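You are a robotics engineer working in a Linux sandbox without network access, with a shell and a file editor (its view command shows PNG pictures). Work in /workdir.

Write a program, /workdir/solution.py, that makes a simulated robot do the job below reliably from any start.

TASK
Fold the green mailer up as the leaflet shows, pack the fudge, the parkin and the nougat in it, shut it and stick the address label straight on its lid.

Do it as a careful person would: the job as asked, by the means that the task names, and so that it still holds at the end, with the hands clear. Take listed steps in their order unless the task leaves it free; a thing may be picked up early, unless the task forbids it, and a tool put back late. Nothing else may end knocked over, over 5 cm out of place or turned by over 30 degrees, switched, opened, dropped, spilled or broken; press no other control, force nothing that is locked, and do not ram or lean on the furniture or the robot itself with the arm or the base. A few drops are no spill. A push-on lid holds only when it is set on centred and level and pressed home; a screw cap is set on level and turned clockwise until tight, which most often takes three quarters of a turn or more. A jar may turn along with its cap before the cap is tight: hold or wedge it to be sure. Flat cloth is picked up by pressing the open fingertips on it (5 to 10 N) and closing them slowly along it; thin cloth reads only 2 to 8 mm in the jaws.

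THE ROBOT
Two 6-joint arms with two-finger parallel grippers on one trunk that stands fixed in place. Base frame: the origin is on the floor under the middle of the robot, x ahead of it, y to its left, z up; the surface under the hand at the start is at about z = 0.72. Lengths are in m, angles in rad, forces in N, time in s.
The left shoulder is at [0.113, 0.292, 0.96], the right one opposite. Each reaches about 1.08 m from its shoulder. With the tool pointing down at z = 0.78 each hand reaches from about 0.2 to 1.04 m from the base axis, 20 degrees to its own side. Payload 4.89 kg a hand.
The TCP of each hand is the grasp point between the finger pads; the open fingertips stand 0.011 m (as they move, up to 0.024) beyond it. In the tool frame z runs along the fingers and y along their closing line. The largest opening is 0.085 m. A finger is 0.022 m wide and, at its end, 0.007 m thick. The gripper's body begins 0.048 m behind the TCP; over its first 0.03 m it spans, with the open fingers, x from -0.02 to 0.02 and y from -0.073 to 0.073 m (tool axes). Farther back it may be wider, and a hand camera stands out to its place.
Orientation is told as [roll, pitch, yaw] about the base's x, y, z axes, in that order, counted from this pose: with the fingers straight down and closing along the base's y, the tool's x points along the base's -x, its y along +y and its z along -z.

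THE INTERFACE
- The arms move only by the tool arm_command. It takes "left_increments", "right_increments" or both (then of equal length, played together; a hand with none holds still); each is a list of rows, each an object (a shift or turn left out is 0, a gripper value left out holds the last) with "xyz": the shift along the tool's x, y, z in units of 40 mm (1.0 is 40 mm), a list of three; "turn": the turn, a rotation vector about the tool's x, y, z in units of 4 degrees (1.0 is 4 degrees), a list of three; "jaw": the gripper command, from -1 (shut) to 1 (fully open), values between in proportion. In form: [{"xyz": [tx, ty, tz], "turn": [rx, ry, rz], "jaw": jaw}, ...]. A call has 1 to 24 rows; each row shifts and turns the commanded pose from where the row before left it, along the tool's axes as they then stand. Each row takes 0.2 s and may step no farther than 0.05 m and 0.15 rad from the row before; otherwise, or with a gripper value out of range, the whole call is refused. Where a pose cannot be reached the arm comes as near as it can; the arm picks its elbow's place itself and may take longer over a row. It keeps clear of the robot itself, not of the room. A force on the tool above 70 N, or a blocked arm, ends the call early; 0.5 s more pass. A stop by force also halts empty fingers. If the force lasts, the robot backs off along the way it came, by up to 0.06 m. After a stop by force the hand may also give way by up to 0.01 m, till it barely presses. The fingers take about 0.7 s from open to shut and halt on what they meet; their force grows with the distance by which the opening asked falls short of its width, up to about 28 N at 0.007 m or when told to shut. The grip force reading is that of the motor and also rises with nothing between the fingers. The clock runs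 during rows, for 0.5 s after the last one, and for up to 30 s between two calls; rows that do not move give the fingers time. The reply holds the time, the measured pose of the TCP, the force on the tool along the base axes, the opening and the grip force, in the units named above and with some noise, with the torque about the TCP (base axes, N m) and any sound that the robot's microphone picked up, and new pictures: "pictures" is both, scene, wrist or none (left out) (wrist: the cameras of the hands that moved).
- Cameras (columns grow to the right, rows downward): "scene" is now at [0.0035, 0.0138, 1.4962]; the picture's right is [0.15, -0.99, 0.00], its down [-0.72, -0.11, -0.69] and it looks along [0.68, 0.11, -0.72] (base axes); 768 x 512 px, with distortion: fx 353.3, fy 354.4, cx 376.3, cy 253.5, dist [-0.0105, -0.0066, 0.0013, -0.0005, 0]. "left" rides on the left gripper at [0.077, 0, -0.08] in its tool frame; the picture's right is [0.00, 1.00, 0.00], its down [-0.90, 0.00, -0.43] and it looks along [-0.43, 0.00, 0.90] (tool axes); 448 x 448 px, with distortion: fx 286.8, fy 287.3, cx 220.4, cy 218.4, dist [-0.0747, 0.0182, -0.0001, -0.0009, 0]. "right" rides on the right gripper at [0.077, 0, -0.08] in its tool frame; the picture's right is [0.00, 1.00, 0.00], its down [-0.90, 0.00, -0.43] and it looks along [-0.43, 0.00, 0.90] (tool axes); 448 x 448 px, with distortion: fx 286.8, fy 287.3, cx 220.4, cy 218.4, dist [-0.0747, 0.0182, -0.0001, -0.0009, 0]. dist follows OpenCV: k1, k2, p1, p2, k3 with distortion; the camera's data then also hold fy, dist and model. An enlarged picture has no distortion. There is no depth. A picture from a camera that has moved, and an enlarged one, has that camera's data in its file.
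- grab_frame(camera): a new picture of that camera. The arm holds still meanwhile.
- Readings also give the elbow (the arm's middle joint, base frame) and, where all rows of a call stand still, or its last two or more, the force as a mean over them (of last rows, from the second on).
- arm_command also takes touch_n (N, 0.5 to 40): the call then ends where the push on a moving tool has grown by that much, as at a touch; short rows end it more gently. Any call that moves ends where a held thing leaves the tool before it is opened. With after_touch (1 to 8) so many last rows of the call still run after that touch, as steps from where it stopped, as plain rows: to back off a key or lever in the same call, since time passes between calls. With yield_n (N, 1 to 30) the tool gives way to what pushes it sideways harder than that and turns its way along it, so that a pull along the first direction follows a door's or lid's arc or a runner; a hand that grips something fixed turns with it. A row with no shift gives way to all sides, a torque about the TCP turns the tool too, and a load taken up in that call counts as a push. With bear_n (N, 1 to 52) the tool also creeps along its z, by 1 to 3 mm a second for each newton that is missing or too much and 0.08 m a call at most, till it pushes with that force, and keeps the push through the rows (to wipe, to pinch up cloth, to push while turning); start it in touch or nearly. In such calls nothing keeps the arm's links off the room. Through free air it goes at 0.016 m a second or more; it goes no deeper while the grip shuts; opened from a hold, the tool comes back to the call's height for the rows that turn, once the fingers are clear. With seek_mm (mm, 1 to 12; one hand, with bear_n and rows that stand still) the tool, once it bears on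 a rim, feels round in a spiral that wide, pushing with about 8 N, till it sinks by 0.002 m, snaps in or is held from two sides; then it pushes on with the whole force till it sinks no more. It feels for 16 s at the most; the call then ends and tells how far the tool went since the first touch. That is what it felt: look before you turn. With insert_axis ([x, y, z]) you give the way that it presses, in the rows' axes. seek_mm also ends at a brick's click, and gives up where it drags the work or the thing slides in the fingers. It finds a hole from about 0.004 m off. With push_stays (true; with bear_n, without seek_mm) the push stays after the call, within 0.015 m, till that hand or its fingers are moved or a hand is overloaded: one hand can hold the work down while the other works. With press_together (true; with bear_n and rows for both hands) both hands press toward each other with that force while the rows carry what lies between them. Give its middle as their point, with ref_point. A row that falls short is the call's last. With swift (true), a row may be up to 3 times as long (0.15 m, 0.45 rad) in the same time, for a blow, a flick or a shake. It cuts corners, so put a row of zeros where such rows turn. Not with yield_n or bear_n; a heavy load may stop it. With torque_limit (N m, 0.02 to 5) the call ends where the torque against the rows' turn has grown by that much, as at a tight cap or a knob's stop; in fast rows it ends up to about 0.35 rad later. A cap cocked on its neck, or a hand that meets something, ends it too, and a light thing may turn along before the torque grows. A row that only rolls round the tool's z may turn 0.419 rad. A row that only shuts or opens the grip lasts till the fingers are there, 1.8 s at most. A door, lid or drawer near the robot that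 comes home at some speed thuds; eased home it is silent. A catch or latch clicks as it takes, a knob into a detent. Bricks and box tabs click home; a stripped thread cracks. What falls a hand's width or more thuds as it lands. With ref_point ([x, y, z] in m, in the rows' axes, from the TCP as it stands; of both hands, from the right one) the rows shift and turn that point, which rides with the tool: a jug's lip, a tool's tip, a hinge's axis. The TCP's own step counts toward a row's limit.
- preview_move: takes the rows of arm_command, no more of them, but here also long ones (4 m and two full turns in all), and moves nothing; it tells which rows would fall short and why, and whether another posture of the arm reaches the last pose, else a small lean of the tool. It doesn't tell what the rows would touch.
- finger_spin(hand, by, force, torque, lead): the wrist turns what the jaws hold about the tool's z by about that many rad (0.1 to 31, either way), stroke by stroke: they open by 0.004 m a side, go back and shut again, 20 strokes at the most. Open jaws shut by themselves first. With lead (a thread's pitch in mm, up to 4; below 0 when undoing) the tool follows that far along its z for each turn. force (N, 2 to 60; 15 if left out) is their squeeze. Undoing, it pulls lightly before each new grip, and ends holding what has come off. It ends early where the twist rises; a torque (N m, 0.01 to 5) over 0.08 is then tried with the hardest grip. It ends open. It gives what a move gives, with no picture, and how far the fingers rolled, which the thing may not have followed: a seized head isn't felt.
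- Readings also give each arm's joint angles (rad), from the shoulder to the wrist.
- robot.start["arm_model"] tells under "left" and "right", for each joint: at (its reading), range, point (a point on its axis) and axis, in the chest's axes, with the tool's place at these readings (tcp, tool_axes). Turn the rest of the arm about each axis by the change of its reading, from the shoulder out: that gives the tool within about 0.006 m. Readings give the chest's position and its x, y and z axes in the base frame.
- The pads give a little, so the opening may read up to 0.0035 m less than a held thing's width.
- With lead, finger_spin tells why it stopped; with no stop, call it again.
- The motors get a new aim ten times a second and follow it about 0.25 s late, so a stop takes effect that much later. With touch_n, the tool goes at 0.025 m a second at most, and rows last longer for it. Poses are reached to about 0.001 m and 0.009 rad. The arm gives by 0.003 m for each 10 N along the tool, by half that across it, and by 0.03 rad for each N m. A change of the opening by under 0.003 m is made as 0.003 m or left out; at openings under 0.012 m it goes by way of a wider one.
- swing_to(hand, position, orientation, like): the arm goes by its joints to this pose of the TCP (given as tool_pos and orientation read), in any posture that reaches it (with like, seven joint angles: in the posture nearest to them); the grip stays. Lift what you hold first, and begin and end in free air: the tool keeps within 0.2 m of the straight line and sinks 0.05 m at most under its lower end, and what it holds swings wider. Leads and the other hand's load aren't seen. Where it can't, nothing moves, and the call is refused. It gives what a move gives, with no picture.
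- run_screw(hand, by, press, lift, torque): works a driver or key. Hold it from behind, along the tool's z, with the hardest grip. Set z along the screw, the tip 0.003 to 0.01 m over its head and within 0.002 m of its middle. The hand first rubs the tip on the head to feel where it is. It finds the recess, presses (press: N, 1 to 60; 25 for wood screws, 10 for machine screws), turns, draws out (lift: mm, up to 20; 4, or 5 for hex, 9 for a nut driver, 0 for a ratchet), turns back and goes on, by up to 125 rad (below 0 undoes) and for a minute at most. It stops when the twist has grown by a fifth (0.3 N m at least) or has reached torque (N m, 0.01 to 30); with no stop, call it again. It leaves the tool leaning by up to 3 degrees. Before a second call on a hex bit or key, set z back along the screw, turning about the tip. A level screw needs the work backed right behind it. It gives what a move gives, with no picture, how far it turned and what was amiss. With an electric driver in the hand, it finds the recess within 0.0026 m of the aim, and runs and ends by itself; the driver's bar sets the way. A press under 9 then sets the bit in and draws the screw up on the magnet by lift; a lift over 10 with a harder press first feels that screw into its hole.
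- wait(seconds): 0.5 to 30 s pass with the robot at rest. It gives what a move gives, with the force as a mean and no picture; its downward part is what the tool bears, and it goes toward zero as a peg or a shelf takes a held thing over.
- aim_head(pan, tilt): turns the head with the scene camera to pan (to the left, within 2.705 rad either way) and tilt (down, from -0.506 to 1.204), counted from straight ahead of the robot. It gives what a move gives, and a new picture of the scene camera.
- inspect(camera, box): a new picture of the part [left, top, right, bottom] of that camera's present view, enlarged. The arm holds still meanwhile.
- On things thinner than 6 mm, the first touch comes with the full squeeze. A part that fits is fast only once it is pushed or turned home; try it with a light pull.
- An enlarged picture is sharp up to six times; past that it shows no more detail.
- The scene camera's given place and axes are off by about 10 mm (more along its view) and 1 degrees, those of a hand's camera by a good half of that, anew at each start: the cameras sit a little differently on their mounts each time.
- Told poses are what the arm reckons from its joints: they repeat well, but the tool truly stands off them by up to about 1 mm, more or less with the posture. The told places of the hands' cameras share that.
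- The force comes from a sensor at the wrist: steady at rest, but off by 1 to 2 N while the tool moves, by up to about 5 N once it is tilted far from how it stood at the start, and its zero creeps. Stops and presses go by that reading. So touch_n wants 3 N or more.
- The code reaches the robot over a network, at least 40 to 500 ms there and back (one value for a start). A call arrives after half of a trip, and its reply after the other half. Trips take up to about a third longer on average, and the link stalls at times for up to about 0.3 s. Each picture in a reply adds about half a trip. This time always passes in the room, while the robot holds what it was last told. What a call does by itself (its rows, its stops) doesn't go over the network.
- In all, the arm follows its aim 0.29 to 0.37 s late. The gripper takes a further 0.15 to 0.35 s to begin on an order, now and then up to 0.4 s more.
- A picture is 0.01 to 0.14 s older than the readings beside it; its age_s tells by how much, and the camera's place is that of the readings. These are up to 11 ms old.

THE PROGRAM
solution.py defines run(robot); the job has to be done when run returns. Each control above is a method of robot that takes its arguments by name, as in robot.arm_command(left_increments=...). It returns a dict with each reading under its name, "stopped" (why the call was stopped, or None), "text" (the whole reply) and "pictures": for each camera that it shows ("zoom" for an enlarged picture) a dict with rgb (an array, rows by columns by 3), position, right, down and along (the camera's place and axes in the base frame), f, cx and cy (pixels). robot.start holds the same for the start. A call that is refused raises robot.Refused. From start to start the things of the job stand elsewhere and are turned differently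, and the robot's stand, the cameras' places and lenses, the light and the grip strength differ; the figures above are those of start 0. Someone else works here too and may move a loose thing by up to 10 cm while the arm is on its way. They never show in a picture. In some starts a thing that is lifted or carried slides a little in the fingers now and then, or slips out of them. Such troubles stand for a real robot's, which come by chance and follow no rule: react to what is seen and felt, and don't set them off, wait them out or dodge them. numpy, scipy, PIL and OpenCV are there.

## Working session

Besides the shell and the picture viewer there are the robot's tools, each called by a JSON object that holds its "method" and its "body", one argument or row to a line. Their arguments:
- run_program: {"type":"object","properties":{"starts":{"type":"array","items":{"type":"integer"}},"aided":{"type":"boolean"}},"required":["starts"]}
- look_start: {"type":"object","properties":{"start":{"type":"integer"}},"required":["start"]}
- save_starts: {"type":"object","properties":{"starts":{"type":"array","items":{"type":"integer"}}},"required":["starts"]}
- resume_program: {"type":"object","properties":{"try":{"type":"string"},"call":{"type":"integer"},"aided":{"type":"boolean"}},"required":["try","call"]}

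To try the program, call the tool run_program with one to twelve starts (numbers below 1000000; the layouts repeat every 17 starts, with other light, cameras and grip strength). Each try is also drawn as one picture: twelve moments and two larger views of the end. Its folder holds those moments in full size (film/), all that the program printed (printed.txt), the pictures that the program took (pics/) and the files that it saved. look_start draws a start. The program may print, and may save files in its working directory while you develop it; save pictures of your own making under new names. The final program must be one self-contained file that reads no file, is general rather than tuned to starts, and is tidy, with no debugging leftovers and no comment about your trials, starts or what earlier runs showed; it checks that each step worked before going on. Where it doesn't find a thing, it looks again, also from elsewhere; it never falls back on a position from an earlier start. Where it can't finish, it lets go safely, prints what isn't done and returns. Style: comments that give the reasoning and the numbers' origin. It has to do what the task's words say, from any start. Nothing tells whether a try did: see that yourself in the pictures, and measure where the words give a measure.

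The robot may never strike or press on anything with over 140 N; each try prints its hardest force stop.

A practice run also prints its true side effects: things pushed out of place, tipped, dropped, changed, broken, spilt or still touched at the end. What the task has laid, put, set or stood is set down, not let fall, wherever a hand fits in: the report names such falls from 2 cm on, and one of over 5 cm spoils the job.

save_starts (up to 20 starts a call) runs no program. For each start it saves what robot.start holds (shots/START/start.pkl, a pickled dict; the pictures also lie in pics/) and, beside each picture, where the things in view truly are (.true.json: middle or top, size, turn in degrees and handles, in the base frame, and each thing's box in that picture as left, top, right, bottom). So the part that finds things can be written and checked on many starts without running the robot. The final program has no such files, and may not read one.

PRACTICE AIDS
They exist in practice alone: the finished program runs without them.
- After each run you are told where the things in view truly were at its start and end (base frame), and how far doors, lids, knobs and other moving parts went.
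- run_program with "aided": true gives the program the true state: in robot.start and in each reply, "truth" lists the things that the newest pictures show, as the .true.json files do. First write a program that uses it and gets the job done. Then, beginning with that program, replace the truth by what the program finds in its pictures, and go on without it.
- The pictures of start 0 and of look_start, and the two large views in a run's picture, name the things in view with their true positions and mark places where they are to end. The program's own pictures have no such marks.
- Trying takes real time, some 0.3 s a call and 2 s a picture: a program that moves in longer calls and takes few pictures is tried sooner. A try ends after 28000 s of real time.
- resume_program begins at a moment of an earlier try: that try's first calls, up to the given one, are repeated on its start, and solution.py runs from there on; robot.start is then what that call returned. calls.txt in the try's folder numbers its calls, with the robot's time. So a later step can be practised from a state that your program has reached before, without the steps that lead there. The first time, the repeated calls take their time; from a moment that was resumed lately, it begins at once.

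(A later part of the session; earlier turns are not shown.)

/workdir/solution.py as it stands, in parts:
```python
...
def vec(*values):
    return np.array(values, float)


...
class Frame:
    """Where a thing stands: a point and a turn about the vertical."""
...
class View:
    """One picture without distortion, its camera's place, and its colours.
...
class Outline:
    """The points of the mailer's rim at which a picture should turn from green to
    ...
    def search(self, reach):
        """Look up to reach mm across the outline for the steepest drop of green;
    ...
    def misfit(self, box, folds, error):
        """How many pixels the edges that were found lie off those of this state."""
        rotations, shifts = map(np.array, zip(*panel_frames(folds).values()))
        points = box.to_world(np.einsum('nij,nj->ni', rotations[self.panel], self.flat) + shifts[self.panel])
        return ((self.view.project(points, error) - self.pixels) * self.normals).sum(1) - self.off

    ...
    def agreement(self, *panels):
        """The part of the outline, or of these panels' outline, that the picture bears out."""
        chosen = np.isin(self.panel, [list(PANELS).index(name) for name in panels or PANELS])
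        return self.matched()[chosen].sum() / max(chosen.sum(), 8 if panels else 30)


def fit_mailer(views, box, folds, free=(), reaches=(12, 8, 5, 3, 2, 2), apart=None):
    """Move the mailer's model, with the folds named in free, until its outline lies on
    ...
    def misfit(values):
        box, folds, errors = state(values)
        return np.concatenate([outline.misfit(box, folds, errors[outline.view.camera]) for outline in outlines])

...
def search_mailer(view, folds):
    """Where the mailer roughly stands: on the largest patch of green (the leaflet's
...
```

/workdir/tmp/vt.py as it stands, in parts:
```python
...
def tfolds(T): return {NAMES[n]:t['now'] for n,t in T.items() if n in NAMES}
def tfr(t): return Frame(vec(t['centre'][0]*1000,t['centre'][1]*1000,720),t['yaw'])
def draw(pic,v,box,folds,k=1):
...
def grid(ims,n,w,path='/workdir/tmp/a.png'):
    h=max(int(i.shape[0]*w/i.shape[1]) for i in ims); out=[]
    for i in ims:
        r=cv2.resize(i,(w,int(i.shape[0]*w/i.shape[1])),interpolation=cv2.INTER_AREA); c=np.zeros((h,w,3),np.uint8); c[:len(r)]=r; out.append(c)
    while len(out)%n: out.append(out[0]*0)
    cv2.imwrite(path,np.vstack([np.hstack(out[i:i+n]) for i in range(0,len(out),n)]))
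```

```bash
cd /workdir && cat src/fold.py src/lid.py
```

```text
PRY = 56.                   # opening of the jaws that raise a flap


class Flap:
    """All that hangs on one crease of the base, taken as one stiff panel."""

    def __init__(self, box, facing, distance, length, mirror=1):
        self.heading, self.mirror = box.yaw + facing, mirror
        self.out, self.along = level(self.heading), level(self.heading + 90 * mirror)
        self.crease = box.origin + distance * self.out + CARD / 2 * UP
        self.length = length
        self.pried = min(22., length / 6)    # how high its edge is lifted by friction

    def point(self, radius, angle, along):
        """A point on its outer face when it is raised by angle."""
        ray, normal = (cos(a) * self.out + sin(a) * UP for a in (angle, angle - 90))
        return self.crease + along * self.along + radius * ray + CARD / 2 * normal

    def pusher(self, point, yaw, lean=0., opening=0.):
        """Fingers side by side along the crease, leaning outward, with the middle
        of their tips' inner edge at point."""
        return tip_pose(point, yaw, opening, lean, self.heading, corner=-self.out)

    def prier(self, point, yaw, finger, skew, roll):
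        """Open fingers with the outer corner of one (+1 or -1 along the crease) at
        point; skew turns finger +1 ahead of the other, and roll raises it."""
        return tip_pose(point, yaw + skew * self.mirror, PRY, roll, self.heading - 90 * self.mirror,
                        corner=finger * self.along - self.out)

    def sweep(self, along, yaw, angles, lean, squeeze=2.):
        """Poses that push it through these angles.  While it is flatter than the
        fingers, its free edge rides on their side, held by friction and so by a
        squeeze along the card, until the push is steeper than the friction angle
        of 30 degrees.  Later the tips push on its face, and low down, where they
        bend no other crease."""
        poses = []
        for angle in angles:
            tilt = min(lean, angle / 3)
            depth = np.interp(angle, (10, 50), (self.pried - 2, 12))
            short = np.interp(self.length * sin(angle), (30, 70), (squeeze, 0.5))
            if angle < 90 - tilt:
                point = self.point(self.length - short, angle, along) - depth * (sin(tilt) * self.out + cos(tilt) * UP)
            else:
                radius = self.length - short - depth
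                point = self.point(np.interp(angle, (100, 130), (radius, min(radius, 95))), angle, along)
            poses.append(self.pusher(point, yaw, tilt, PRY))
        return poses

    def bend(self, along, yaw, angles, lean):
        radius = min(self.length - 12.5, 95)
        return [self.pusher(self.point(radius, angle, along), yaw, lean, PRY) for angle in angles]


def front_flap(box):
    return Flap(box, -90, HALF_DEPTH, 72.6)


def back_flap(box):
    return Flap(box, 90, HALF_DEPTH, 264.)


def side_flap(box, side):
    return Flap(box, 90 - 90 * side, HALF_LENGTH, 152., side)


PARK = {hand: tip_pose(vec(400, -520 * SIDE[hand], TABLE + 300), 0, 0) for hand in HANDS}


class Job:
    def __init__(self, robot):
        self.arms = Arms(robot)
        self.box = None
        self.folds = {}
        self.height = TABLE + 130       # fingertips clear everything from here up

    def park(self, *hands):
        self.arms.travel({hand: PARK[hand] for hand in hands or HANDS}, self.height)

    def pin(self, hand, pose, force):
        self.arms.travel({hand: pose.shifted(12 * UP)}, self.height)
        if not self.arms.press(hand, force):
            raise Failed('the mailer was not under the hand')

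    def pry(self, hand, flap, along, yaw, squeeze):
        """Get a finger below the edge of a flap that lies flat; returns the flap's
        angle then, or None.  No fingertip fits under the card, so one finger is
        pressed against the edge and lifts it 12 mm by friction while the other
        stays down on the table, ready to take over."""
        arms, half, lift = self.arms, PRY / 2 + FINGER, flap.pried
        corner = flap.point(flap.length + 9, 0, along + half)
        start = flap.prier(corner, yaw, 1, 6, 0)
        arms.travel({hand: start.shifted(6 * UP)}, self.height)
        if not arms.feel(hand, -12 * UP):
            return None
        floor = arms.measured(hand).tip[2]
        arms.go(hand, arms.aim[hand].shifted(3 * UP), arms.aim[hand].at_height(floor + 0.1))
        rep(arms, self.box, f'floor {floor - TABLE:.1f}', hand)
        free = arms.force(hand)
        for _ in range(3):      # a touch that builds up no force was a rub on the table
            beyond = (arms.aim[hand].tcp - start.tcp) @ flap.out + 20
            if beyond < 1 or not arms.feel(hand, -beyond * flap.out, 4, 1):
                return None
            edge = corner + arms.aim[hand].tcp - start.tcp
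            rep(arms, self.box, 'edge', hand)
            arms.go(hand, arms.aim[hand].shifted(-squeeze * flap.out))
            rep(arms, self.box, 'preload', hand)
            if (arms.force(hand) - free) @ flap.out > 3:
                break
        else:
            return None
        flap.crease = flap.crease + ((edge - corner) @ flap.out + 9) * flap.out

        def held(height):
            return edge + height * UP - (squeeze + height ** 2 / (2 * flap.length)) * flap.out
        roll = np.degrees(np.arcsin((lift - 1) / (2 * half)))
        low = held(lift) - 2 * half * cos(roll) * flap.along - (lift - 1) * UP
        arms.go(hand, *[flap.prier(held(t * lift), yaw, 1, 6, t * roll) for t in steps(0, 1, 2.5 / lift)[1:]])
        rep(arms, self.box, 'lifted', hand)
        arms.go(hand, flap.prier(held(lift), yaw, 1, 0, roll), flap.prier(low, yaw, -1, -6, roll), swing=3)
        rep(arms, self.box, 'handed', hand)
        return np.degrees(np.arcsin((lift + 8) / flap.length))

    def plan_front(self, box):
        """Of the ways to pin the base and raise the front wall, the one that
        leaves most room between the arms."""
        flap, plans = front_flap(box), []
        for hand, side, flip, spin, away in product(HANDS, (-1, 1), (0, 180), (0, 90, 180, 270), (45, 90, 135)):
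            other, along = OTHER[hand], 28 * side
            spot = box.at(along, 28, CARD)
            pin = tip_pose(spot, wrist_yaw(other, spot, box.yaw + spin), 0, 15, box.yaw + away)
            yaw = wrist_yaw(hand, box.origin, flap.heading + flip)
            gap = min(arm_gap(**{hand: pose, other: pin}) for pose in flap.sweep(along, yaw, (0, 70, 110, 140)))
            plans.append((gap, hand, along, yaw, pin))
        return max(plans, key=lambda plan: plan[0])

    def handle(self, hand, box, yaw, opening):
        """The grip on the raised front wall, below its thumb notch."""
        return tip_pose(box.at(0, -HALF_DEPTH, 32), yaw, 0).jaws(opening)

    def carry(self, goal):
        arms, box = self.arms, self.box
        change = wrap(goal.yaw - box.yaw)
        hand = 'left' if box.origin[1] + goal.origin[1] > 0 else 'right'
        yaw = wrist_yaw(hand, box.origin, box.yaw + change / 2, 180) - change / 2
        arms.travel({hand: self.handle(hand, box, yaw, 60)}, self.height)
        arms.jaws(hand, 0)
        rep(arms, box, 'grip', hand)
        way = [Frame(box.origin + t * (goal.origin - box.origin), box.yaw + t * change) for t in np.linspace(0, 1, 9)]
        arms.go(hand, *[self.handle(hand, at, yaw + at.yaw - box.yaw, 0) for at in way[1:]], step=20, swing=4)
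        arms.jaws(hand, 60)
        self.box = goal
        self.park(hand)

    def against(self, name, folds, spot, lean, toward, yaw=0.):
        """Shut fingers with their tips against the outer face of a panel, at this
        spot of the blank; they lean toward a heading in the mailer's frame."""
        point, normal = self.face(name, folds, *spot)
        pose = tip_pose(point, self.box.yaw - SQUARE + yaw, 0, lean, self.box.yaw + toward)
        return pose.shifted(abs(normal @ pose.axes[:, :2]) @ (11, FINGER) * normal)

    def fold_ear(self, hand, wall, angle=148):
        """Turn in the ear on this hand's side of the front or the back wall.  At the
        back the fingers lean far out at first, to pass under the lid's wing."""
        arms, side, end = self.arms, SIDE[hand], 1 if wall == 'back' else -1
        name = f'{hand} {wall} ear'

        def pose(a):
            lean, swung = (np.interp(a, (0, 45, 90, 150), knots) for knots in ((57, 55, 38, 20), (-20, 0, 20, 25)))
            if wall == 'front':
                lean, swung = 15, -40 + a / 2.5
            return self.against(name, {**self.folds, name: a}, (144 * side, 88 * end), lean, 90 - side * (90 - end * -swung))
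        start = pose(0).shifted(self.box.way(0, 14 * end))
        arms.travel({hand: start.shifted(self.box.way(60 * side, 0, 45))}, TABLE + 100)
        arms.go(hand, start)
        rep(arms, self.box, 'start', hand)
        for a0, a1 in ((0, 45), (45, 90), (90, 120), (120, angle)):
            arms.go(hand, *[pose(a) for a in steps(a0, a1, 10)])
            rep(arms, self.box, f'ear {a1}', hand)
        arms.call('wait', seconds=7)
        rep(arms, self.box, 'ear', hand)
        arms.go(hand, *[pose(a) for a in steps(angle, 70, 15)], pose(70).shifted(self.box.way(90 * side, 0, 70)))
        rep(arms, self.box, 'ear rest', hand)

    def face(self, name, folds, x, y):
        """Where a spot of the blank lies on a panel's outer face, and the face's normal."""
        point, beyond = self.box.to_world(placed(name, folds, np.array([(x, y, -CARD / 2), (x, y, -CARD / 2 - 1)])))
        return point, beyond - point

    def rolled(self, side, angle, radius):
        """A point on an inner wall that is rolled in by angle while the outer wall
        stands upright.  Of the two creases at the top the outer one gives first."""
        hand, top = HANDS[side > 0], min(90, 0.7 * angle)
        folds = {hand + ' outer': 90, hand + ' top': top, hand + ' inner': angle - top}
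        return self.face(hand + ' inner', folds, side * (183 + radius), -20)[0]

    def straddle(self, side, angle, gap=0.5):
        """Jaws across a side wall: one fingertip on the inner wall, which is rolled
        in by angle, the other outside the outer wall.  An open finger curls up when
        it is pushed end on, so the hand leans to take the push on its pad."""
        out = self.box.way(side, 0)
        lean = np.interp(angle, (90, 120, 150), (25, 18, 0))
        inner = self.rolled(side, angle, 63)
        opening = (HALF_LENGTH + CARD / 2 + gap - (inner - self.box.origin) @ out) / cos(lean)
        middle = inner + opening / 2 * (cos(lean) * out - sin(lean) * UP)
        return tip_pose(middle, self.box.yaw + 90, opening, lean, heading(out))

    def draw_walls_up(self, hand):
        """Hold the front and the back wall upright with one hand: its open fingers
        press on the tops of two ears and drag them toward each other."""
        arms, side = self.arms, SIDE[hand]

        def pose(z, opening):
            return tip_pose(self.box.at(102 * side, -1, z), self.box.yaw + 90 + 90 * side, opening)
        arms.travel({hand: pose(86, OPEN)}, self.height)
        if not arms.feel(hand, -16 * UP):
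            raise Failed('the ears were not under the hand')
        top = arms.measured(hand).tip[2] - TABLE
        rep(arms, self.box, 'ears touched', hand)
        arms.go(hand, *[pose(top - 3 + t * (68 - top), OPEN - 33 * t) for t in np.linspace(0, 1, 9)])
        arms.go(hand, arms.aim[hand], bear_n=14., push_stays=True)
        arms.pressing.add(hand)
        rep(arms, self.box, 'drawn', hand)

    def pin_base(self, hand):
        side = SIDE[hand]
        self.pin(hand, tip_pose(self.box.at(45 * side, -2, CARD), self.box.yaw + 90 + 90 * side, 0, 8, self.box.yaw + 90 - 90 * side), 25)

    def fold_side(self, hand, first):
        arms, box, side, other = self.arms, self.box, SIDE[hand], OTHER[hand]
        flap, yaw = side_flap(box, side), box.yaw + 90 + 90 * side
        angle = self.pry(hand, flap, -20, yaw, 3)
        box.origin = box.origin + (flap.crease - side_flap(box, side).crease)
        log('side at', box.origin)
        arms.go(hand, *flap.sweep(-20, yaw, [angle], 15), swing=3)
        arms.go(hand, *flap.sweep(-20, yaw, steps(angle, 55, 4), 15))
        if first:
            arms.go(hand, *flap.sweep(-20, yaw, steps(55, 27, 5), 15))
            rep(arms, box, 'side raised', hand)
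            arms.let_up(other)
            self.draw_walls_up(other)
        arms.go(hand, *flap.sweep(-20, yaw, steps(30 if first else 58, 88, 4), 15))
        rep(arms, box, f'side 88', hand)
        arms.go(hand, *[flap.pusher(self.rolled(side, a, 60), yaw, 15 - a / 4, PRY) for a in steps(0, 60, 8)])
        arms.go(hand, *[tip_pose(self.rolled(side, 60 + spin / 7.5, 62)
                                 + (11 * cos(spin) + (PRY / 2 + spin / 6.4 + FINGER) * sin(spin)) * flap.out,
                                 yaw - side * spin, PRY + spin / 3.2) for spin in steps(0, 90, 7.5)[1:]])
        arms.go(hand, self.straddle(side, 84, 5), step=5, swing=4)
        rep(arms, box, 'straddle', hand)
        if first:
            arms.insist(other, arms.aim[other].at_height(TABLE + 72))
            rep(arms, box, 'eased', other)
        roll = [self.straddle(side, a, np.interp(a, (100, 145), (3, 0.5))) for a in (100, 115, 130, 145, 160, 170)]
        for pose in roll:
            arms.insist(hand, pose, step=4, swing=3)
            rep(arms, box, f'roll {arms.aim[hand].opening:.0f} f={arms.reading[hand + "_finger_force"]}', hand)
        home = self.straddle(side, 180).jaws(0).shifted(2 * UP - 0.7 * flap.out)
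        arms.insist(hand, home, step=2)
        rep(arms, box, f'squeeze f={arms.reading[hand + "_finger_force"]}', hand)
        for d in (10, 13, 16):
            arms.insist(hand, home.shifted(-d * UP), step=2)
            rep(arms, box, f'down f={arms.reading[hand + "_finger_force"]}', hand)
        arms.insist(hand, home.shifted(-6 * UP))
        arms.insist(hand, roll[-1])
        rep(arms, box, 'open', hand)
        for pose in roll[-2::-2]:
            arms.insist(hand, pose, step=10)
        rep(arms, box, 'up', hand)
        arms.let_up(other)

    # -- the lid ------------------------------------------------------------

    def pin_wall(self, hand):
        side = SIDE[hand]
        self.pin(hand, tip_pose(self.box.at(109 * side, -25, 76), self.box.yaw + 90 + 90 * side, 0, 18, self.box.yaw + 90 - 90 * side), 18)

    def wing_pose(self, hand, angle):
        side, name = SIDE[hand], hand + ' wing'
        lean, swung = (np.interp(angle, (0, 45, 90, 170), knots) for knots in ((55, 55, 45, 40), (-25, 5, 30, 60)))
        return self.against(name, {**self.folds, name: angle}, (136 * side, 178), lean, 90 - side * (90 + swung))

    def fold_wing(self, hand, angle=172):
        arms, side = self.arms, SIDE[hand]
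        start = self.wing_pose(hand, 0).shifted(self.box.way(0, 16))
        arms.travel({hand: start.shifted(self.box.way(80 * side, 0, 20))}, TABLE + 130)
        arms.go(hand, start)
        rep(arms, self.box, 'start', hand)
        for a0, a1 in ((0, 45), (45, 90), (90, 130), (130, angle)):
            arms.go(hand, *[self.wing_pose(hand, a) for a in steps(a0, a1, 10)])
            rep(arms, self.box, f'wing {a1}', hand)
        arms.call('wait', seconds=7)
        rep(arms, self.box, 'wing', hand)
        arms.go(hand, *[self.wing_pose(hand, a) for a in steps(angle, 75, 15)], self.wing_pose(hand, 75).shifted(self.box.way(90 * side, -30, 30)))
        rep(arms, self.box, 'wing rest', hand)

    def tuck_grip(self, hand, lid, tuck, opening):
        """The grip on the tuck from beyond its free edge."""
        folds = {**self.folds, 'lid': lid, 'tuck': tuck}
        point = self.box.to_world(placed('tuck', folds, vec(30 * SIDE[hand], 302, 0)))
        return tip_pose(point, self.box.yaw + 180, 0, folds['back'] + lid + tuck - 90, self.box.yaw - 90).jaws(opening)

    def crease_tuck(self, hand, angle=85):
        arms = self.arms
        arms.travel({hand: self.tuck_grip(hand, 0, 0, OPEN)}, TABLE + 290)
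        rep(arms, self.box, 'over tuck', hand)
        arms.jaws(hand, 0)
        rep(arms, self.box, 'gripped', hand)
        for a0, a1 in ((0, 30), (30, 60), (60, angle)):
            arms.go(hand, *[self.tuck_grip(hand, 0, a, 0) for a in steps(a0, a1, 5)])
            rep(arms, self.box, f'tuck {a1}', hand)
        arms.call('wait', seconds=5)
        arms.go(hand, *[self.tuck_grip(hand, 0, a, 0) for a in steps(angle, 50, 5)])
        arms.jaws(hand, 50)
        arms.go(hand, arms.aim[hand].shifted(-60 * arms.aim[hand].axes[:, 2]))
        rep(arms, self.box, 'tuck rest', hand)

    def astride(self, hand, lid, tuck, gap=0.):
        """Open fingers astride the tuck's crease, one tip on the lid, one on the tuck."""
        folds = {**self.folds, 'lid': lid, 'tuck': tuck}
        rear, rear_normal = self.face('lid', folds, 30 * SIDE[hand], 232)
        front, front_normal = self.face('tuck', folds, 30 * SIDE[hand], 301)
        span = rear + gap * rear_normal - front - gap * front_normal
        lean = np.degrees(np.arcsin(span[2] / np.linalg.norm(span)))
        return tip_pose(front + gap * front_normal + span / 2, self.box.yaw + 180, np.linalg.norm(span), lean, self.box.yaw - 90)

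    def on_lid(self, hand, lid, lean, opening):
        """The rear fingertip's inner edge on the lid."""
        point, normal = self.face('lid', {**self.folds, 'lid': lid}, 30 * SIDE[hand], 232)
        across = cos(lean) * self.box.way(0, -1) - sin(lean) * UP
        return tip_pose(point + opening / 2 * across, self.box.yaw + 180, opening, lean, self.box.yaw - 90)

    def shut(self, hand):
        arms = self.arms
        start = self.astride(hand, 5, 50, 6)
        arms.go(hand, start.shifted(-70 * start.axes[:, 2] + 30 * UP), start)
        rep(arms, self.box, 'astride', hand)
        way = ((5, 50), (12, 65), (20, 80), (30, 95), (40, 106), (50, 106), (58, 106), (64, 106), (70, 104))
        for lid, tuck in way:
            arms.insist(hand, self.astride(hand, lid, tuck), step=5, swing=3)
            rep(arms, self.box, f'shut {lid} {tuck}', hand)
            if lid in (40, 70): zoom(arms, self.box.at(0, 0, 100), 200)
        for lid, lean, opening in ((70, 35, 56), (72, 15, 56), (75, -5, 56), (78, -15, 50), (80, -15, 0), (84, -8, 0), (87, -3, 0), (90, 0, 0), (92, 0, 0)):
            arms.insist(hand, self.on_lid(hand, lid, lean, opening), step=5, swing=4)
            rep(arms, self.box, f'press {lid}', hand)
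        zoom(arms, self.box.at(0, 0, 100), 200)
        arms.call('wait', seconds=8)
        rep(arms, self.box, 'pressed', hand)
        arms.go(hand, arms.aim[hand].at_height(TABLE + 150), step=10)
        rep(arms, self.box, 'shut', hand)
```

```bash
cd /workdir && cat tmp/vt.py; echo ------; cat tmp/v4.py; echo -----; cat tmp/lay.py; ls runs/*/snaps/ | head -120; nproc; free -g
```

```text
import pickle,cv2,numpy as np,json,sys,time
sys.path.insert(0,'/workdir')
from solution import *
NAMES={'front wall':'front','back wall':'back','lid':'lid','tuck flap':'tuck'}
for h in HANDS: NAMES.update({f'{h} outer wall':f'{h} outer',f'{h} wall top':f'{h} top',f'{h} inner wall':f'{h} inner',f'{h} front ear':f'{h} front ear',f'{h} back ear':f'{h} back ear',f'{h} lid wing':f'{h} wing'})
def tfolds(T): return {NAMES[n]:t['now'] for n,t in T.items() if n in NAMES}
def tfr(t): return Frame(vec(t['centre'][0]*1000,t['centre'][1]*1000,720),t['yaw'])
def draw(pic,v,box,folds,k=1):
    rgb=pic['rgb']
    if 'dist' in pic: rgb=cv2.undistort(rgb,np.array([[pic['f'],0,pic['cx']],[0,pic['fy'],pic['cy']],[0,0,1]]),np.array(pic['dist']),None,np.array([[pic['f'],0,pic['cx']],[0,pic['f'],pic['cy']],[0,0,1]]))
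    im=cv2.resize(rgb[:,:,::-1],None,fx=k,fy=k,interpolation=cv2.INTER_CUBIC)
    o=Outline(v,box,folds); m=o.matched()
    for p,c,n,f in zip(o.pixels,m,o.normals,o.off if len(m) else []):
        q=(p+.5)*k-.5
        cv2.circle(im,tuple(np.int32(q*16)),20,(255,255,0) if c>.5 else (0,0,255),-1,cv2.LINE_AA,4)
        if c>.5: cv2.line(im,tuple(np.int32(q*16)),tuple(np.int32((q+n*f*k*8)*16)),(255,255,255),1,cv2.LINE_AA,4)
    return im
def grid(ims,n,w,path='/workdir/tmp/a.png'):
    h=max(int(i.shape[0]*w/i.shape[1]) for i in ims); out=[]
    for i in ims:
        r=cv2.resize(i,(w,int(i.shape[0]*w/i.shape[1])),interpolation=cv2.INTER_AREA); c=np.zeros((h,w,3),np.uint8); c[:len(r)]=r; out.append(c)
    while len(out)%n: out.append(out[0]*0)
    cv2.imwrite(path,np.vstack([np.hstack(out[i:i+n]) for i in range(0,len(out),n)]))
------
from vt import *
ims=[]
for s in range(17):
    st=pickle.load(open(f'/workdir/shots/{s}/start.pkl','rb'))
    v=View(st['pictures']['scene'],'scene',np.zeros(6)); b=search_mailer(v,{}); b,_=fit_mailer([v],b,{})
    t0=time.time(); r=Room(v); g=Frame(vec(480,130 if s in(6,16) else 0,720),-90); room,way=next(r.ways(b,g))
    print(s,r.front,room,round(time.time()-t0,2))
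    im=np.dstack([np.clip(r.to_things*8,0,255),np.clip(r.to_things*8,0,255),np.clip(r.to_anything*8,0,255)]).astype(np.uint8)
    for f in way[::3]+way[-1:]:
        for p in f.to_world(RIM[RIM_CUT][::2]): cv2.circle(im,(int((p[1]+900)/5),int((p[0]-100)/5)),0,(0,140,0))
    im=im[::-1,::-1].copy(); cv2.putText(im,str(s),(5,20),0,.6,(0,255,255),2); ims.append(im)
grid(ims,4,390)
-----
import json,numpy as np,cv2,sys
sys.path.insert(0,'/workdir')
from solution import *
ims=[]
for s in range(17):
    T={t['name']:t for t in json.load(open(f'/workdir/shots/{s}/pics/000_scene.true.json'))['things']}
    im=np.full((250,330,3),255,np.uint8)
    def P(p): p=np.array(p); return np.c_[165-p[:,1]/4.2,290-p[:,0]/4.2].astype(np.int32)
    def fr(t): return Frame(vec(t['centre'][0]*1000,t['centre'][1]*1000,720),t['yaw'])
    def rect(f,a,b,c,dy=0): cv2.fillPoly(im,[P(f.to_world([(x*a/2,y*b/2+dy,0) for x,y in((1,1),(-1,1),(-1,-1),(1,-1))]))],c)
    b=fr(T['green mailer'])
    for n,(p,o) in PANELS.items(): cv2.fillPoly(im,[P(b.to_world(o))],(90,170,90))
    g=Frame(vec(480,0,720),-90)
    for n,(p,o) in PANELS.items(): cv2.polylines(im,[P(g.to_world(o))],True,(255,0,0))
    for n,c in(('fudge',(0,200,220)),('parkin',(0,0,200)),('nougat',(200,150,255))):
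        if n in T: rect(fr(T[n]),T[n]['size'][0]*1000,T[n]['size'][1]*1000,c)
    if 'address label' in T:
        f=fr(T['address label']); rect(f,120,118,(40,40,40),37); rect(f,100,92,(200,200,200))
    cv2.putText(im,str(s),(5,20),0,.7,(0,0,0)); cv2.rectangle(im,(0,0),(329,249),(0,0,0))
    ims.append(im)
ims+=[ims[0]*0]*3
cv2.imwrite('/workdir/tmp/a.png',np.vstack([np.hstack(ims[i*4:i*4+4]) for i in range(5)]))
runs/017_start0/snaps/:
003_flat.pkl
022_front.pkl
029_square.pkl

runs/019_start0/snaps/:
007_front.pkl
014_square.pkl
035_back.pkl

runs/020_start0/snaps/:
007_square.pkl
032_back.pkl

runs/022_start0/snaps/:
024_back.pkl

runs/023_start0/snaps/:
026_back.pkl

runs/024_start0/snaps/:
018_ears.pkl
060_side.pkl

runs/025_start0/snaps/:
026_ears.pkl
074_side.pkl

runs/026_start0/snaps/:
040_side.pkl

runs/027_start0/snaps/:
019_side.pkl

runs/029_start0/snaps/:
014_side.pkl

runs/031_start0/snaps/:
041_side.pkl
078_sides.pkl

runs/032_start0/snaps/:
003_fudge.pkl
008_fudge_held.pkl
014_parkin.pkl
021_parkin_held.pkl
027_nougat.pkl
034_nougat_held.pkl
041_packed.pkl

runs/033_start0/snaps/:
016_wing.pkl

runs/034_start0/snaps/:
029_shut.pkl
032_shut2.pkl

runs/035_start0/snaps/:
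004_high.pkl
006_front.pkl
008_in.pkl
010_gripped.pkl
013_pull-36.pkl
015_pull-50.pkl
017_pull-75.pkl
019_pull-110.pkl
021_pull-130.pkl

runs/036_start0/snaps/:
003_in.pkl
010_pull-38.pkl
013_pull-37.pkl
016_pull-35.pkl
019_pull-31.pkl
022_pull-26.pkl
025_pull-20.pkl
028_pull-12.pkl
031_pull-2.pkl
034_pull10.pkl
037_pull25.pkl
040_pull40.pkl

runs/037_start0/snaps/:
003_in.pkl
010_pull-38.pkl
013_pull-37.pkl
016_pull-35.pkl
019_pull-31.pkl
022_pull-26.pkl
025_pull-20.pkl
029_pull-12.pkl
032_pull-2.pkl
035_pull10.pkl
038_pull25.pkl
041_pull40.pkl

runs/038_start0/snaps/:
006_gripped.pkl
018_pull32.pkl
031_pull60.pkl
044_pull90.pkl
057_pull115.pkl

runs/039_start0/snaps/:
006_gripped.pkl
008_p.pkl
010_p.pkl
012_p.pkl
014_p.pkl
016_p.pkl
018_p.pkl
020_p.pkl
023_p.pkl
025_p.pkl
027_p.pkl

runs/040_start16/snaps/:
009_gripped.pkl
011_p.pkl
013_p.pkl
2
               total        used        free      shared  buff/cache   available
Mem:               3           0           3           0           0           3
Swap:              0           0           0
```

```bash
cd /workdir && python3 - <<'E'
import pickle,json
for s in range(17):
    d=pickle.load(open(f'shots/{s}/start.pkl','rb'))
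    print(s,d.get('head pan, tilt'),[round(v,2) for v in d['left_tool_pos']],[round(v,2) for v in d['left_orientation']],[round(v,2) for v in d['right_tool_pos']],[round(v,2) for v in d['right_orientation']],[round(v,3) for v in d['chest position']])
print(d.keys())
E
python3 tmp/lay.py 2>&1 | tail -60
```

```text
0 [0.154, 0.81] [0.47, 0.44, 1.01] [0.0, -0.0, 0.0] [0.56, -0.03, 1.04] [0.0, 0.0, 0.0] [-0.0, 0.0, 0.96]
1 [0.054, 0.834] [0.46, 0.42, 1.03] [0.0, 0.0, 0.0] [0.64, -0.08, 1.0] [-0.0, 0.0, 0.0] [-0.0, -0.0, 0.96]
2 [0.005, 0.845] [0.53, 0.29, 0.98] [0.0, 0.0, -0.0] [0.67, -0.16, 1.01] [0.0, 0.0, 0.0] [-0.0, 0.0, 0.96]
3 [0.096, 0.838] [0.66, 0.46, 0.97] [0.0, -0.0, 0.0] [0.64, -0.08, 0.99] [0.0, 0.0, 0.0] [0.0, -0.0, 0.96]
4 [-0.209, 0.799] [0.57, 0.18, 1.02] [0.0, 0.0, 0.0] [0.53, -0.27, 0.96] [0.0, 0.0, 0.0] [-0.0, -0.0, 0.96]
5 [-0.14, 0.84] [0.6, 0.26, 1.06] [0.0, -0.0, -0.0] [0.52, -0.2, 1.02] [0.0, 0.0, 0.0] [0.0, -0.0, 0.96]
6 [0.145, 0.838] [0.6, 0.46, 0.99] [0.0, 0.0, -0.0] [0.56, -0.05, 1.04] [0.0, 0.0, -0.0] [-0.0, 0.0, 0.96]
7 [-0.049, 0.794] [0.66, 0.35, 1.04] [0.0, 0.0, 0.0] [0.69, -0.28, 1.0] [0.0, 0.0, 0.0] [0.0, 0.0, 0.96]
8 [-0.014, 0.88] [0.69, 0.33, 0.97] [0.0, 0.0, 0.0] [0.72, -0.29, 0.97] [0.0, 0.0, 0.0] [0.0, 0.0, 0.96]
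9 [0.15, 0.813] [0.66, 0.47, 1.01] [0.0, 0.0, 0.0] [0.56, -0.03, 1.05] [0.0, 0.0, 0.0] [0.0, 0.0, 0.96]
10 [-0.061, 0.78] [0.53, 0.19, 1.04] [0.0, 0.0, 0.0] [0.69, -0.28, 1.0] [0.0, 0.0, 0.0] [-0.0, -0.0, 0.96]
11 [0.051, 0.927] [0.55, 0.31, 0.98] [0.0, 0.0, 0.0] [0.67, -0.14, 1.0] [0.0, 0.0, 0.0] [0.0, -0.0, 0.96]
12 [0.002, 0.846] [0.59, 0.25, 0.98] [0.0, 0.0, 0.0] [0.55, -0.13, 1.03] [0.0, -0.0, 0.0] [0.0, 0.0, 0.96]
13 [0.171, 0.815] [0.61, 0.36, 1.04] [0.0, 0.0, 0.0] [0.55, -0.11, 1.05] [0.0, -0.0, 0.0] [-0.0, -0.0, 0.96]
14 [0.052, 0.869] [0.57, 0.51, 1.04] [0.0, 0.0, 0.0] [0.55, -0.1, 1.06] [0.0, -0.0, -0.0] [-0.0, -0.0, 0.96]
15 [0.061, 0.901] [0.63, 0.42, 1.07] [0.0, -0.0, -0.0] [0.56, -0.07, 1.02] [0.0, 0.0, 0.0] [0.0, 0.0, 0.96]
16 [0.232, 0.878] [0.4, 0.46, 0.98] [0.0, 0.0, 0.0] [0.56, -0.03, 0.97] [0.0, 0.0, 0.0] [0.0, -0.0, 0.96]
dict_keys(['stopped', 'text', 't', 'left_tool_pos', 'left_orientation', 'left_wrist_force', 'left_ft_torque', 'left_opening', 'left_finger_force', 'left_joint angles', 'left_elbow', 'right_tool_pos', 'right_orientation', 'right_wrist_force', 'right_ft_torque', 'right_opening', 'right_finger_force', 'right_joint angles', 'right_elbow', 'chest position', 'chest axes', 'head pan, tilt', 'pictures', 'arm_model'])
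```

View /workdir/tmp/a.png

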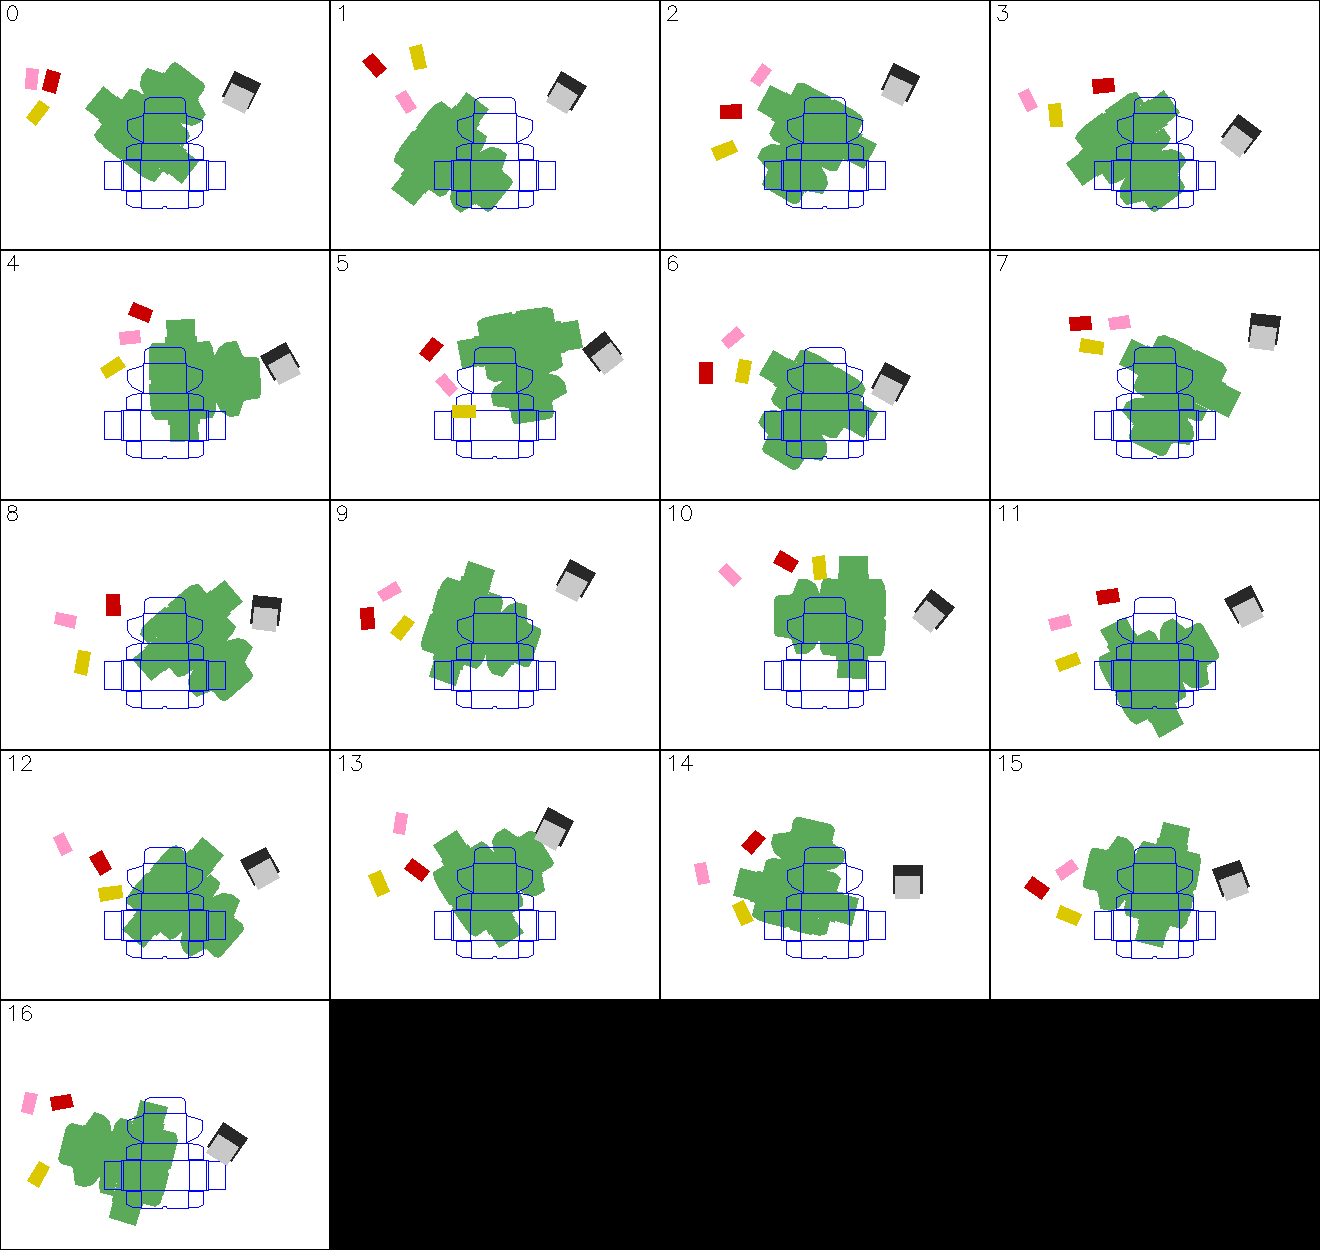

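```bash
cd /workdir && cat > tmp/v5.py <<'E'
from vt import *
import glob
def load(p): return pickle.load(open('/workdir/runs/'+p,'rb'))
# calibrate scene cam with truth on the flat blank of start 0
d=load('017_start0/snaps/003_flat.pkl'); v=View(d['pics'][1],'scene',np.zeros(6)); tb=tfr(d['truth']['mailer'])
b=search_mailer(View(d['pics'][0],'scene',np.zeros(6)),{}); b,_=fit_mailer([v],b,{})
import solution
# truth-anchored: a pseudo fit of the error only
def cal(v,tb,b):
    for reach in (3,2,2):
        o=Outline(v,b,{}).search(reach)
        r=optimize.least_squares(lambda e:np.r_[o.misfit(tb,{},e)*o.clear,e/np.array((10,10,10,1,1,1))],v.error,loss='soft_l1')
        v.error=r.x; b=tb
    return v.error
err=cal(v,tb,b); print(err.round(2),Outline(v,tb,{}).agreement())
ims=[]
for p in ['019_start0/snaps/007_front.pkl','020_start0/snaps/007_square.pkl','023_start0/snaps/026_back.pkl','025_start0/snaps/026_ears.pkl','025_start0/snaps/074_side.pkl','031_start0/snaps/041_side.pkl','031_start0/snaps/078_sides.pkl','032_start0/snaps/041_packed.pkl','033_start0/snaps/016_wing.pkl','034_start0/snaps/029_shut.pkl']:
    d=load(p); T=d['truth']; tb=tfr(T['mailer']); tf=tfolds(T)
    v=View(d['pics'][1],'scene',err)
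    rng=np.random.default_rng(0)
    f0={k:a+(rng.normal()*3 if abs(a)>3 else 0) for k,a in tf.items()}
    b0=Frame(tb.origin+vec(4,-3,0),tb.yaw+1.5)
    t0=time.time(); free=[k for k in tf if abs(tf[k])>3]
    b,f=fit_mailer([v],b0,f0,free)
    print(p,round(time.time()-t0,2),(b.origin-tb.origin).round(1),round(b.yaw-tb.yaw,2),'agree',round(Outline(v,b,f).agreement(),2),'truth',round(Outline(v,tb,tf).agreement(),2))
    print('    ',{k:(round(tf[k]),round(f[k]-tf[k],1)) for k in free})
    ims.append(draw(d['pics'][1],v,b,f))
grid(ims,3,640)
E
cd tmp && python3 v5.py
```

```text
[-5.56 -0.36 -1.92 -0.34 -0.62 -0.98] 0.9294655361359526
019_start0/snaps/007_front.pkl 0.03 [ 0.5 -0.   0. ] -0.8 agree 0.95 truth 0.75
     {'front': (83, np.float64(0.2))}
020_start0/snaps/007_square.pkl 0.04 [0.2 0.6 0. ] -0.48 agree 0.92 truth 0.86
     {'front': (83, np.float64(-0.3))}
023_start0/snaps/026_back.pkl 0.03 [0.  0.4 0. ] 0.11 agree 0.9 truth 0.88
     {'front': (83, np.float64(-0.5)), 'back': (80, np.float64(-0.4))}
025_start0/snaps/026_ears.pkl 0.03 [ 0.7 -0.5  0. ] -0.84 agree 0.84 truth 0.68
     {'front': (79, np.float64(-0.7)), 'back': (72, np.float64(-0.5)), 'left front ear': (84, np.float64(0.9)), 'left back ear': (85, np.float64(0.3))}
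025_start0/snaps/074_side.pkl 0.05 [ 0.9 -0.2  0. ] -0.67 agree 0.64 truth 0.58
     {'right inner': (66, np.float64(0.4)), 'front': (80, np.float64(-0.7)), 'back': (79, np.float64(-0.3)), 'right outer': (89, np.float64(2.1)), 'right front ear': (85, np.float64(9.0)), 'right back ear': (84, np.float64(1.1)), 'right top': (28, np.float64(4.3)), 'left front ear': (84, np.float64(0.7)), 'left back ear': (85, np.float64(-0.1))}
031_start0/snaps/041_side.pkl 0.05 [ 0.3 -0.1  0. ] 0.1 agree 0.85 truth 0.77
     {'left front ear': (81, np.float64(0.4)), 'left back ear': (85, np.float64(-0.2)), 'front': (90, np.float64(-0.4)), 'back': (88, np.float64(-0.2)), 'right inner': (96, np.float64(-1.1)), 'right top': (83, np.float64(2.4)), 'right outer': (90, np.float64(-1.0)), 'right back ear': (90, np.float64(-8.3)), 'right front ear': (90, np.float64(-2.0))}
031_start0/snaps/078_sides.pkl 0.06 [ 0.7 -0.5  0. ] -0.43 agree 0.88 truth 0.61
     {'left front ear': (90, np.float64(0.4)), 'left back ear': (90, np.float64(-8.8)), 'front': (88, np.float64(0.5)), 'back': (88, np.float64(1.3)), 'left outer': (90, np.float64(-0.9)), 'right inner': (96, np.float64(1.1)), 'right top': (83, np.float64(4.9)), 'left top': (81, np.float64(3.3)), 'right outer': (90, np.float64(-1.1)), 'right back ear': (90, np.float64(-9.1)), 'right front ear': (90, np.float64(-1.8)), 'left inner': (98, np.float64(-0.2))}
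032_start0/snaps/041_packed.pkl 0.06 [ 0.5 -0.5  0. ] -0.42 agree 0.82 truth 0.64
     {'front': (89, np.float64(-0.3)), 'back': (89, np.float64(-0.2)), 'left inner': (98, np.float64(1.8)), 'right inner': (96, np.float64(0.7)), 'left outer': (90, np.float64(-0.9)), 'right outer': (90, np.float64(-0.8)), 'left back ear': (90, np.float64(3.9)), 'right front ear': (90, np.float64(2.9)), 'left top': (81, np.float64(-1.1)), 'right back ear': (90, np.float64(-9.0)), 'right top': (83, np.float64(-0.9))}
033_start0/snaps/016_wing.pkl 0.05 [ 0.4 -0.5  0. ] -0.16 agree 0.77 truth 0.62
     {'right top': (84, np.float64(1.1)), 'right outer': (90, np.float64(-0.7)), 'right inner': (96, np.float64(2.0)), 'right back ear': (90, np.float64(-8.4)), 'front': (89, np.float64(-0.3)), 'back': (89, np.float64(-0.3)), 'left top': (81, np.float64(4.5)), 'left inner': (98, np.float64(2.8)), 'left wing': (97, np.float64(-2.1)), 'left outer': (90, np.float64(-1.1)), 'left front ear': (90, np.float64(-1.8))}
034_start0/snaps/029_shut.pkl 0.06 [-0.8 -1.   0. ] -0.25 agree 0.59 truth 0.57
     {'left top': (81, np.float64(-0.1)), 'tuck': (90, np.float64(-0.4)), 'left front ear': (90, np.float64(2.0)), 'left outer': (90, np.float64(-1.1)), 'left inner': (98, np.float64(-2.7)), 'lid': (90, np.float64(4.7)), 'left wing': (97, np.float64(3.9)), 'right wing': (96, np.float64(2.8)), 'front': (89, np.float64(0.4)), 'back': (90, np.float64(-1.3)), 'right top': (84, np.float64(-1.9))}
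```

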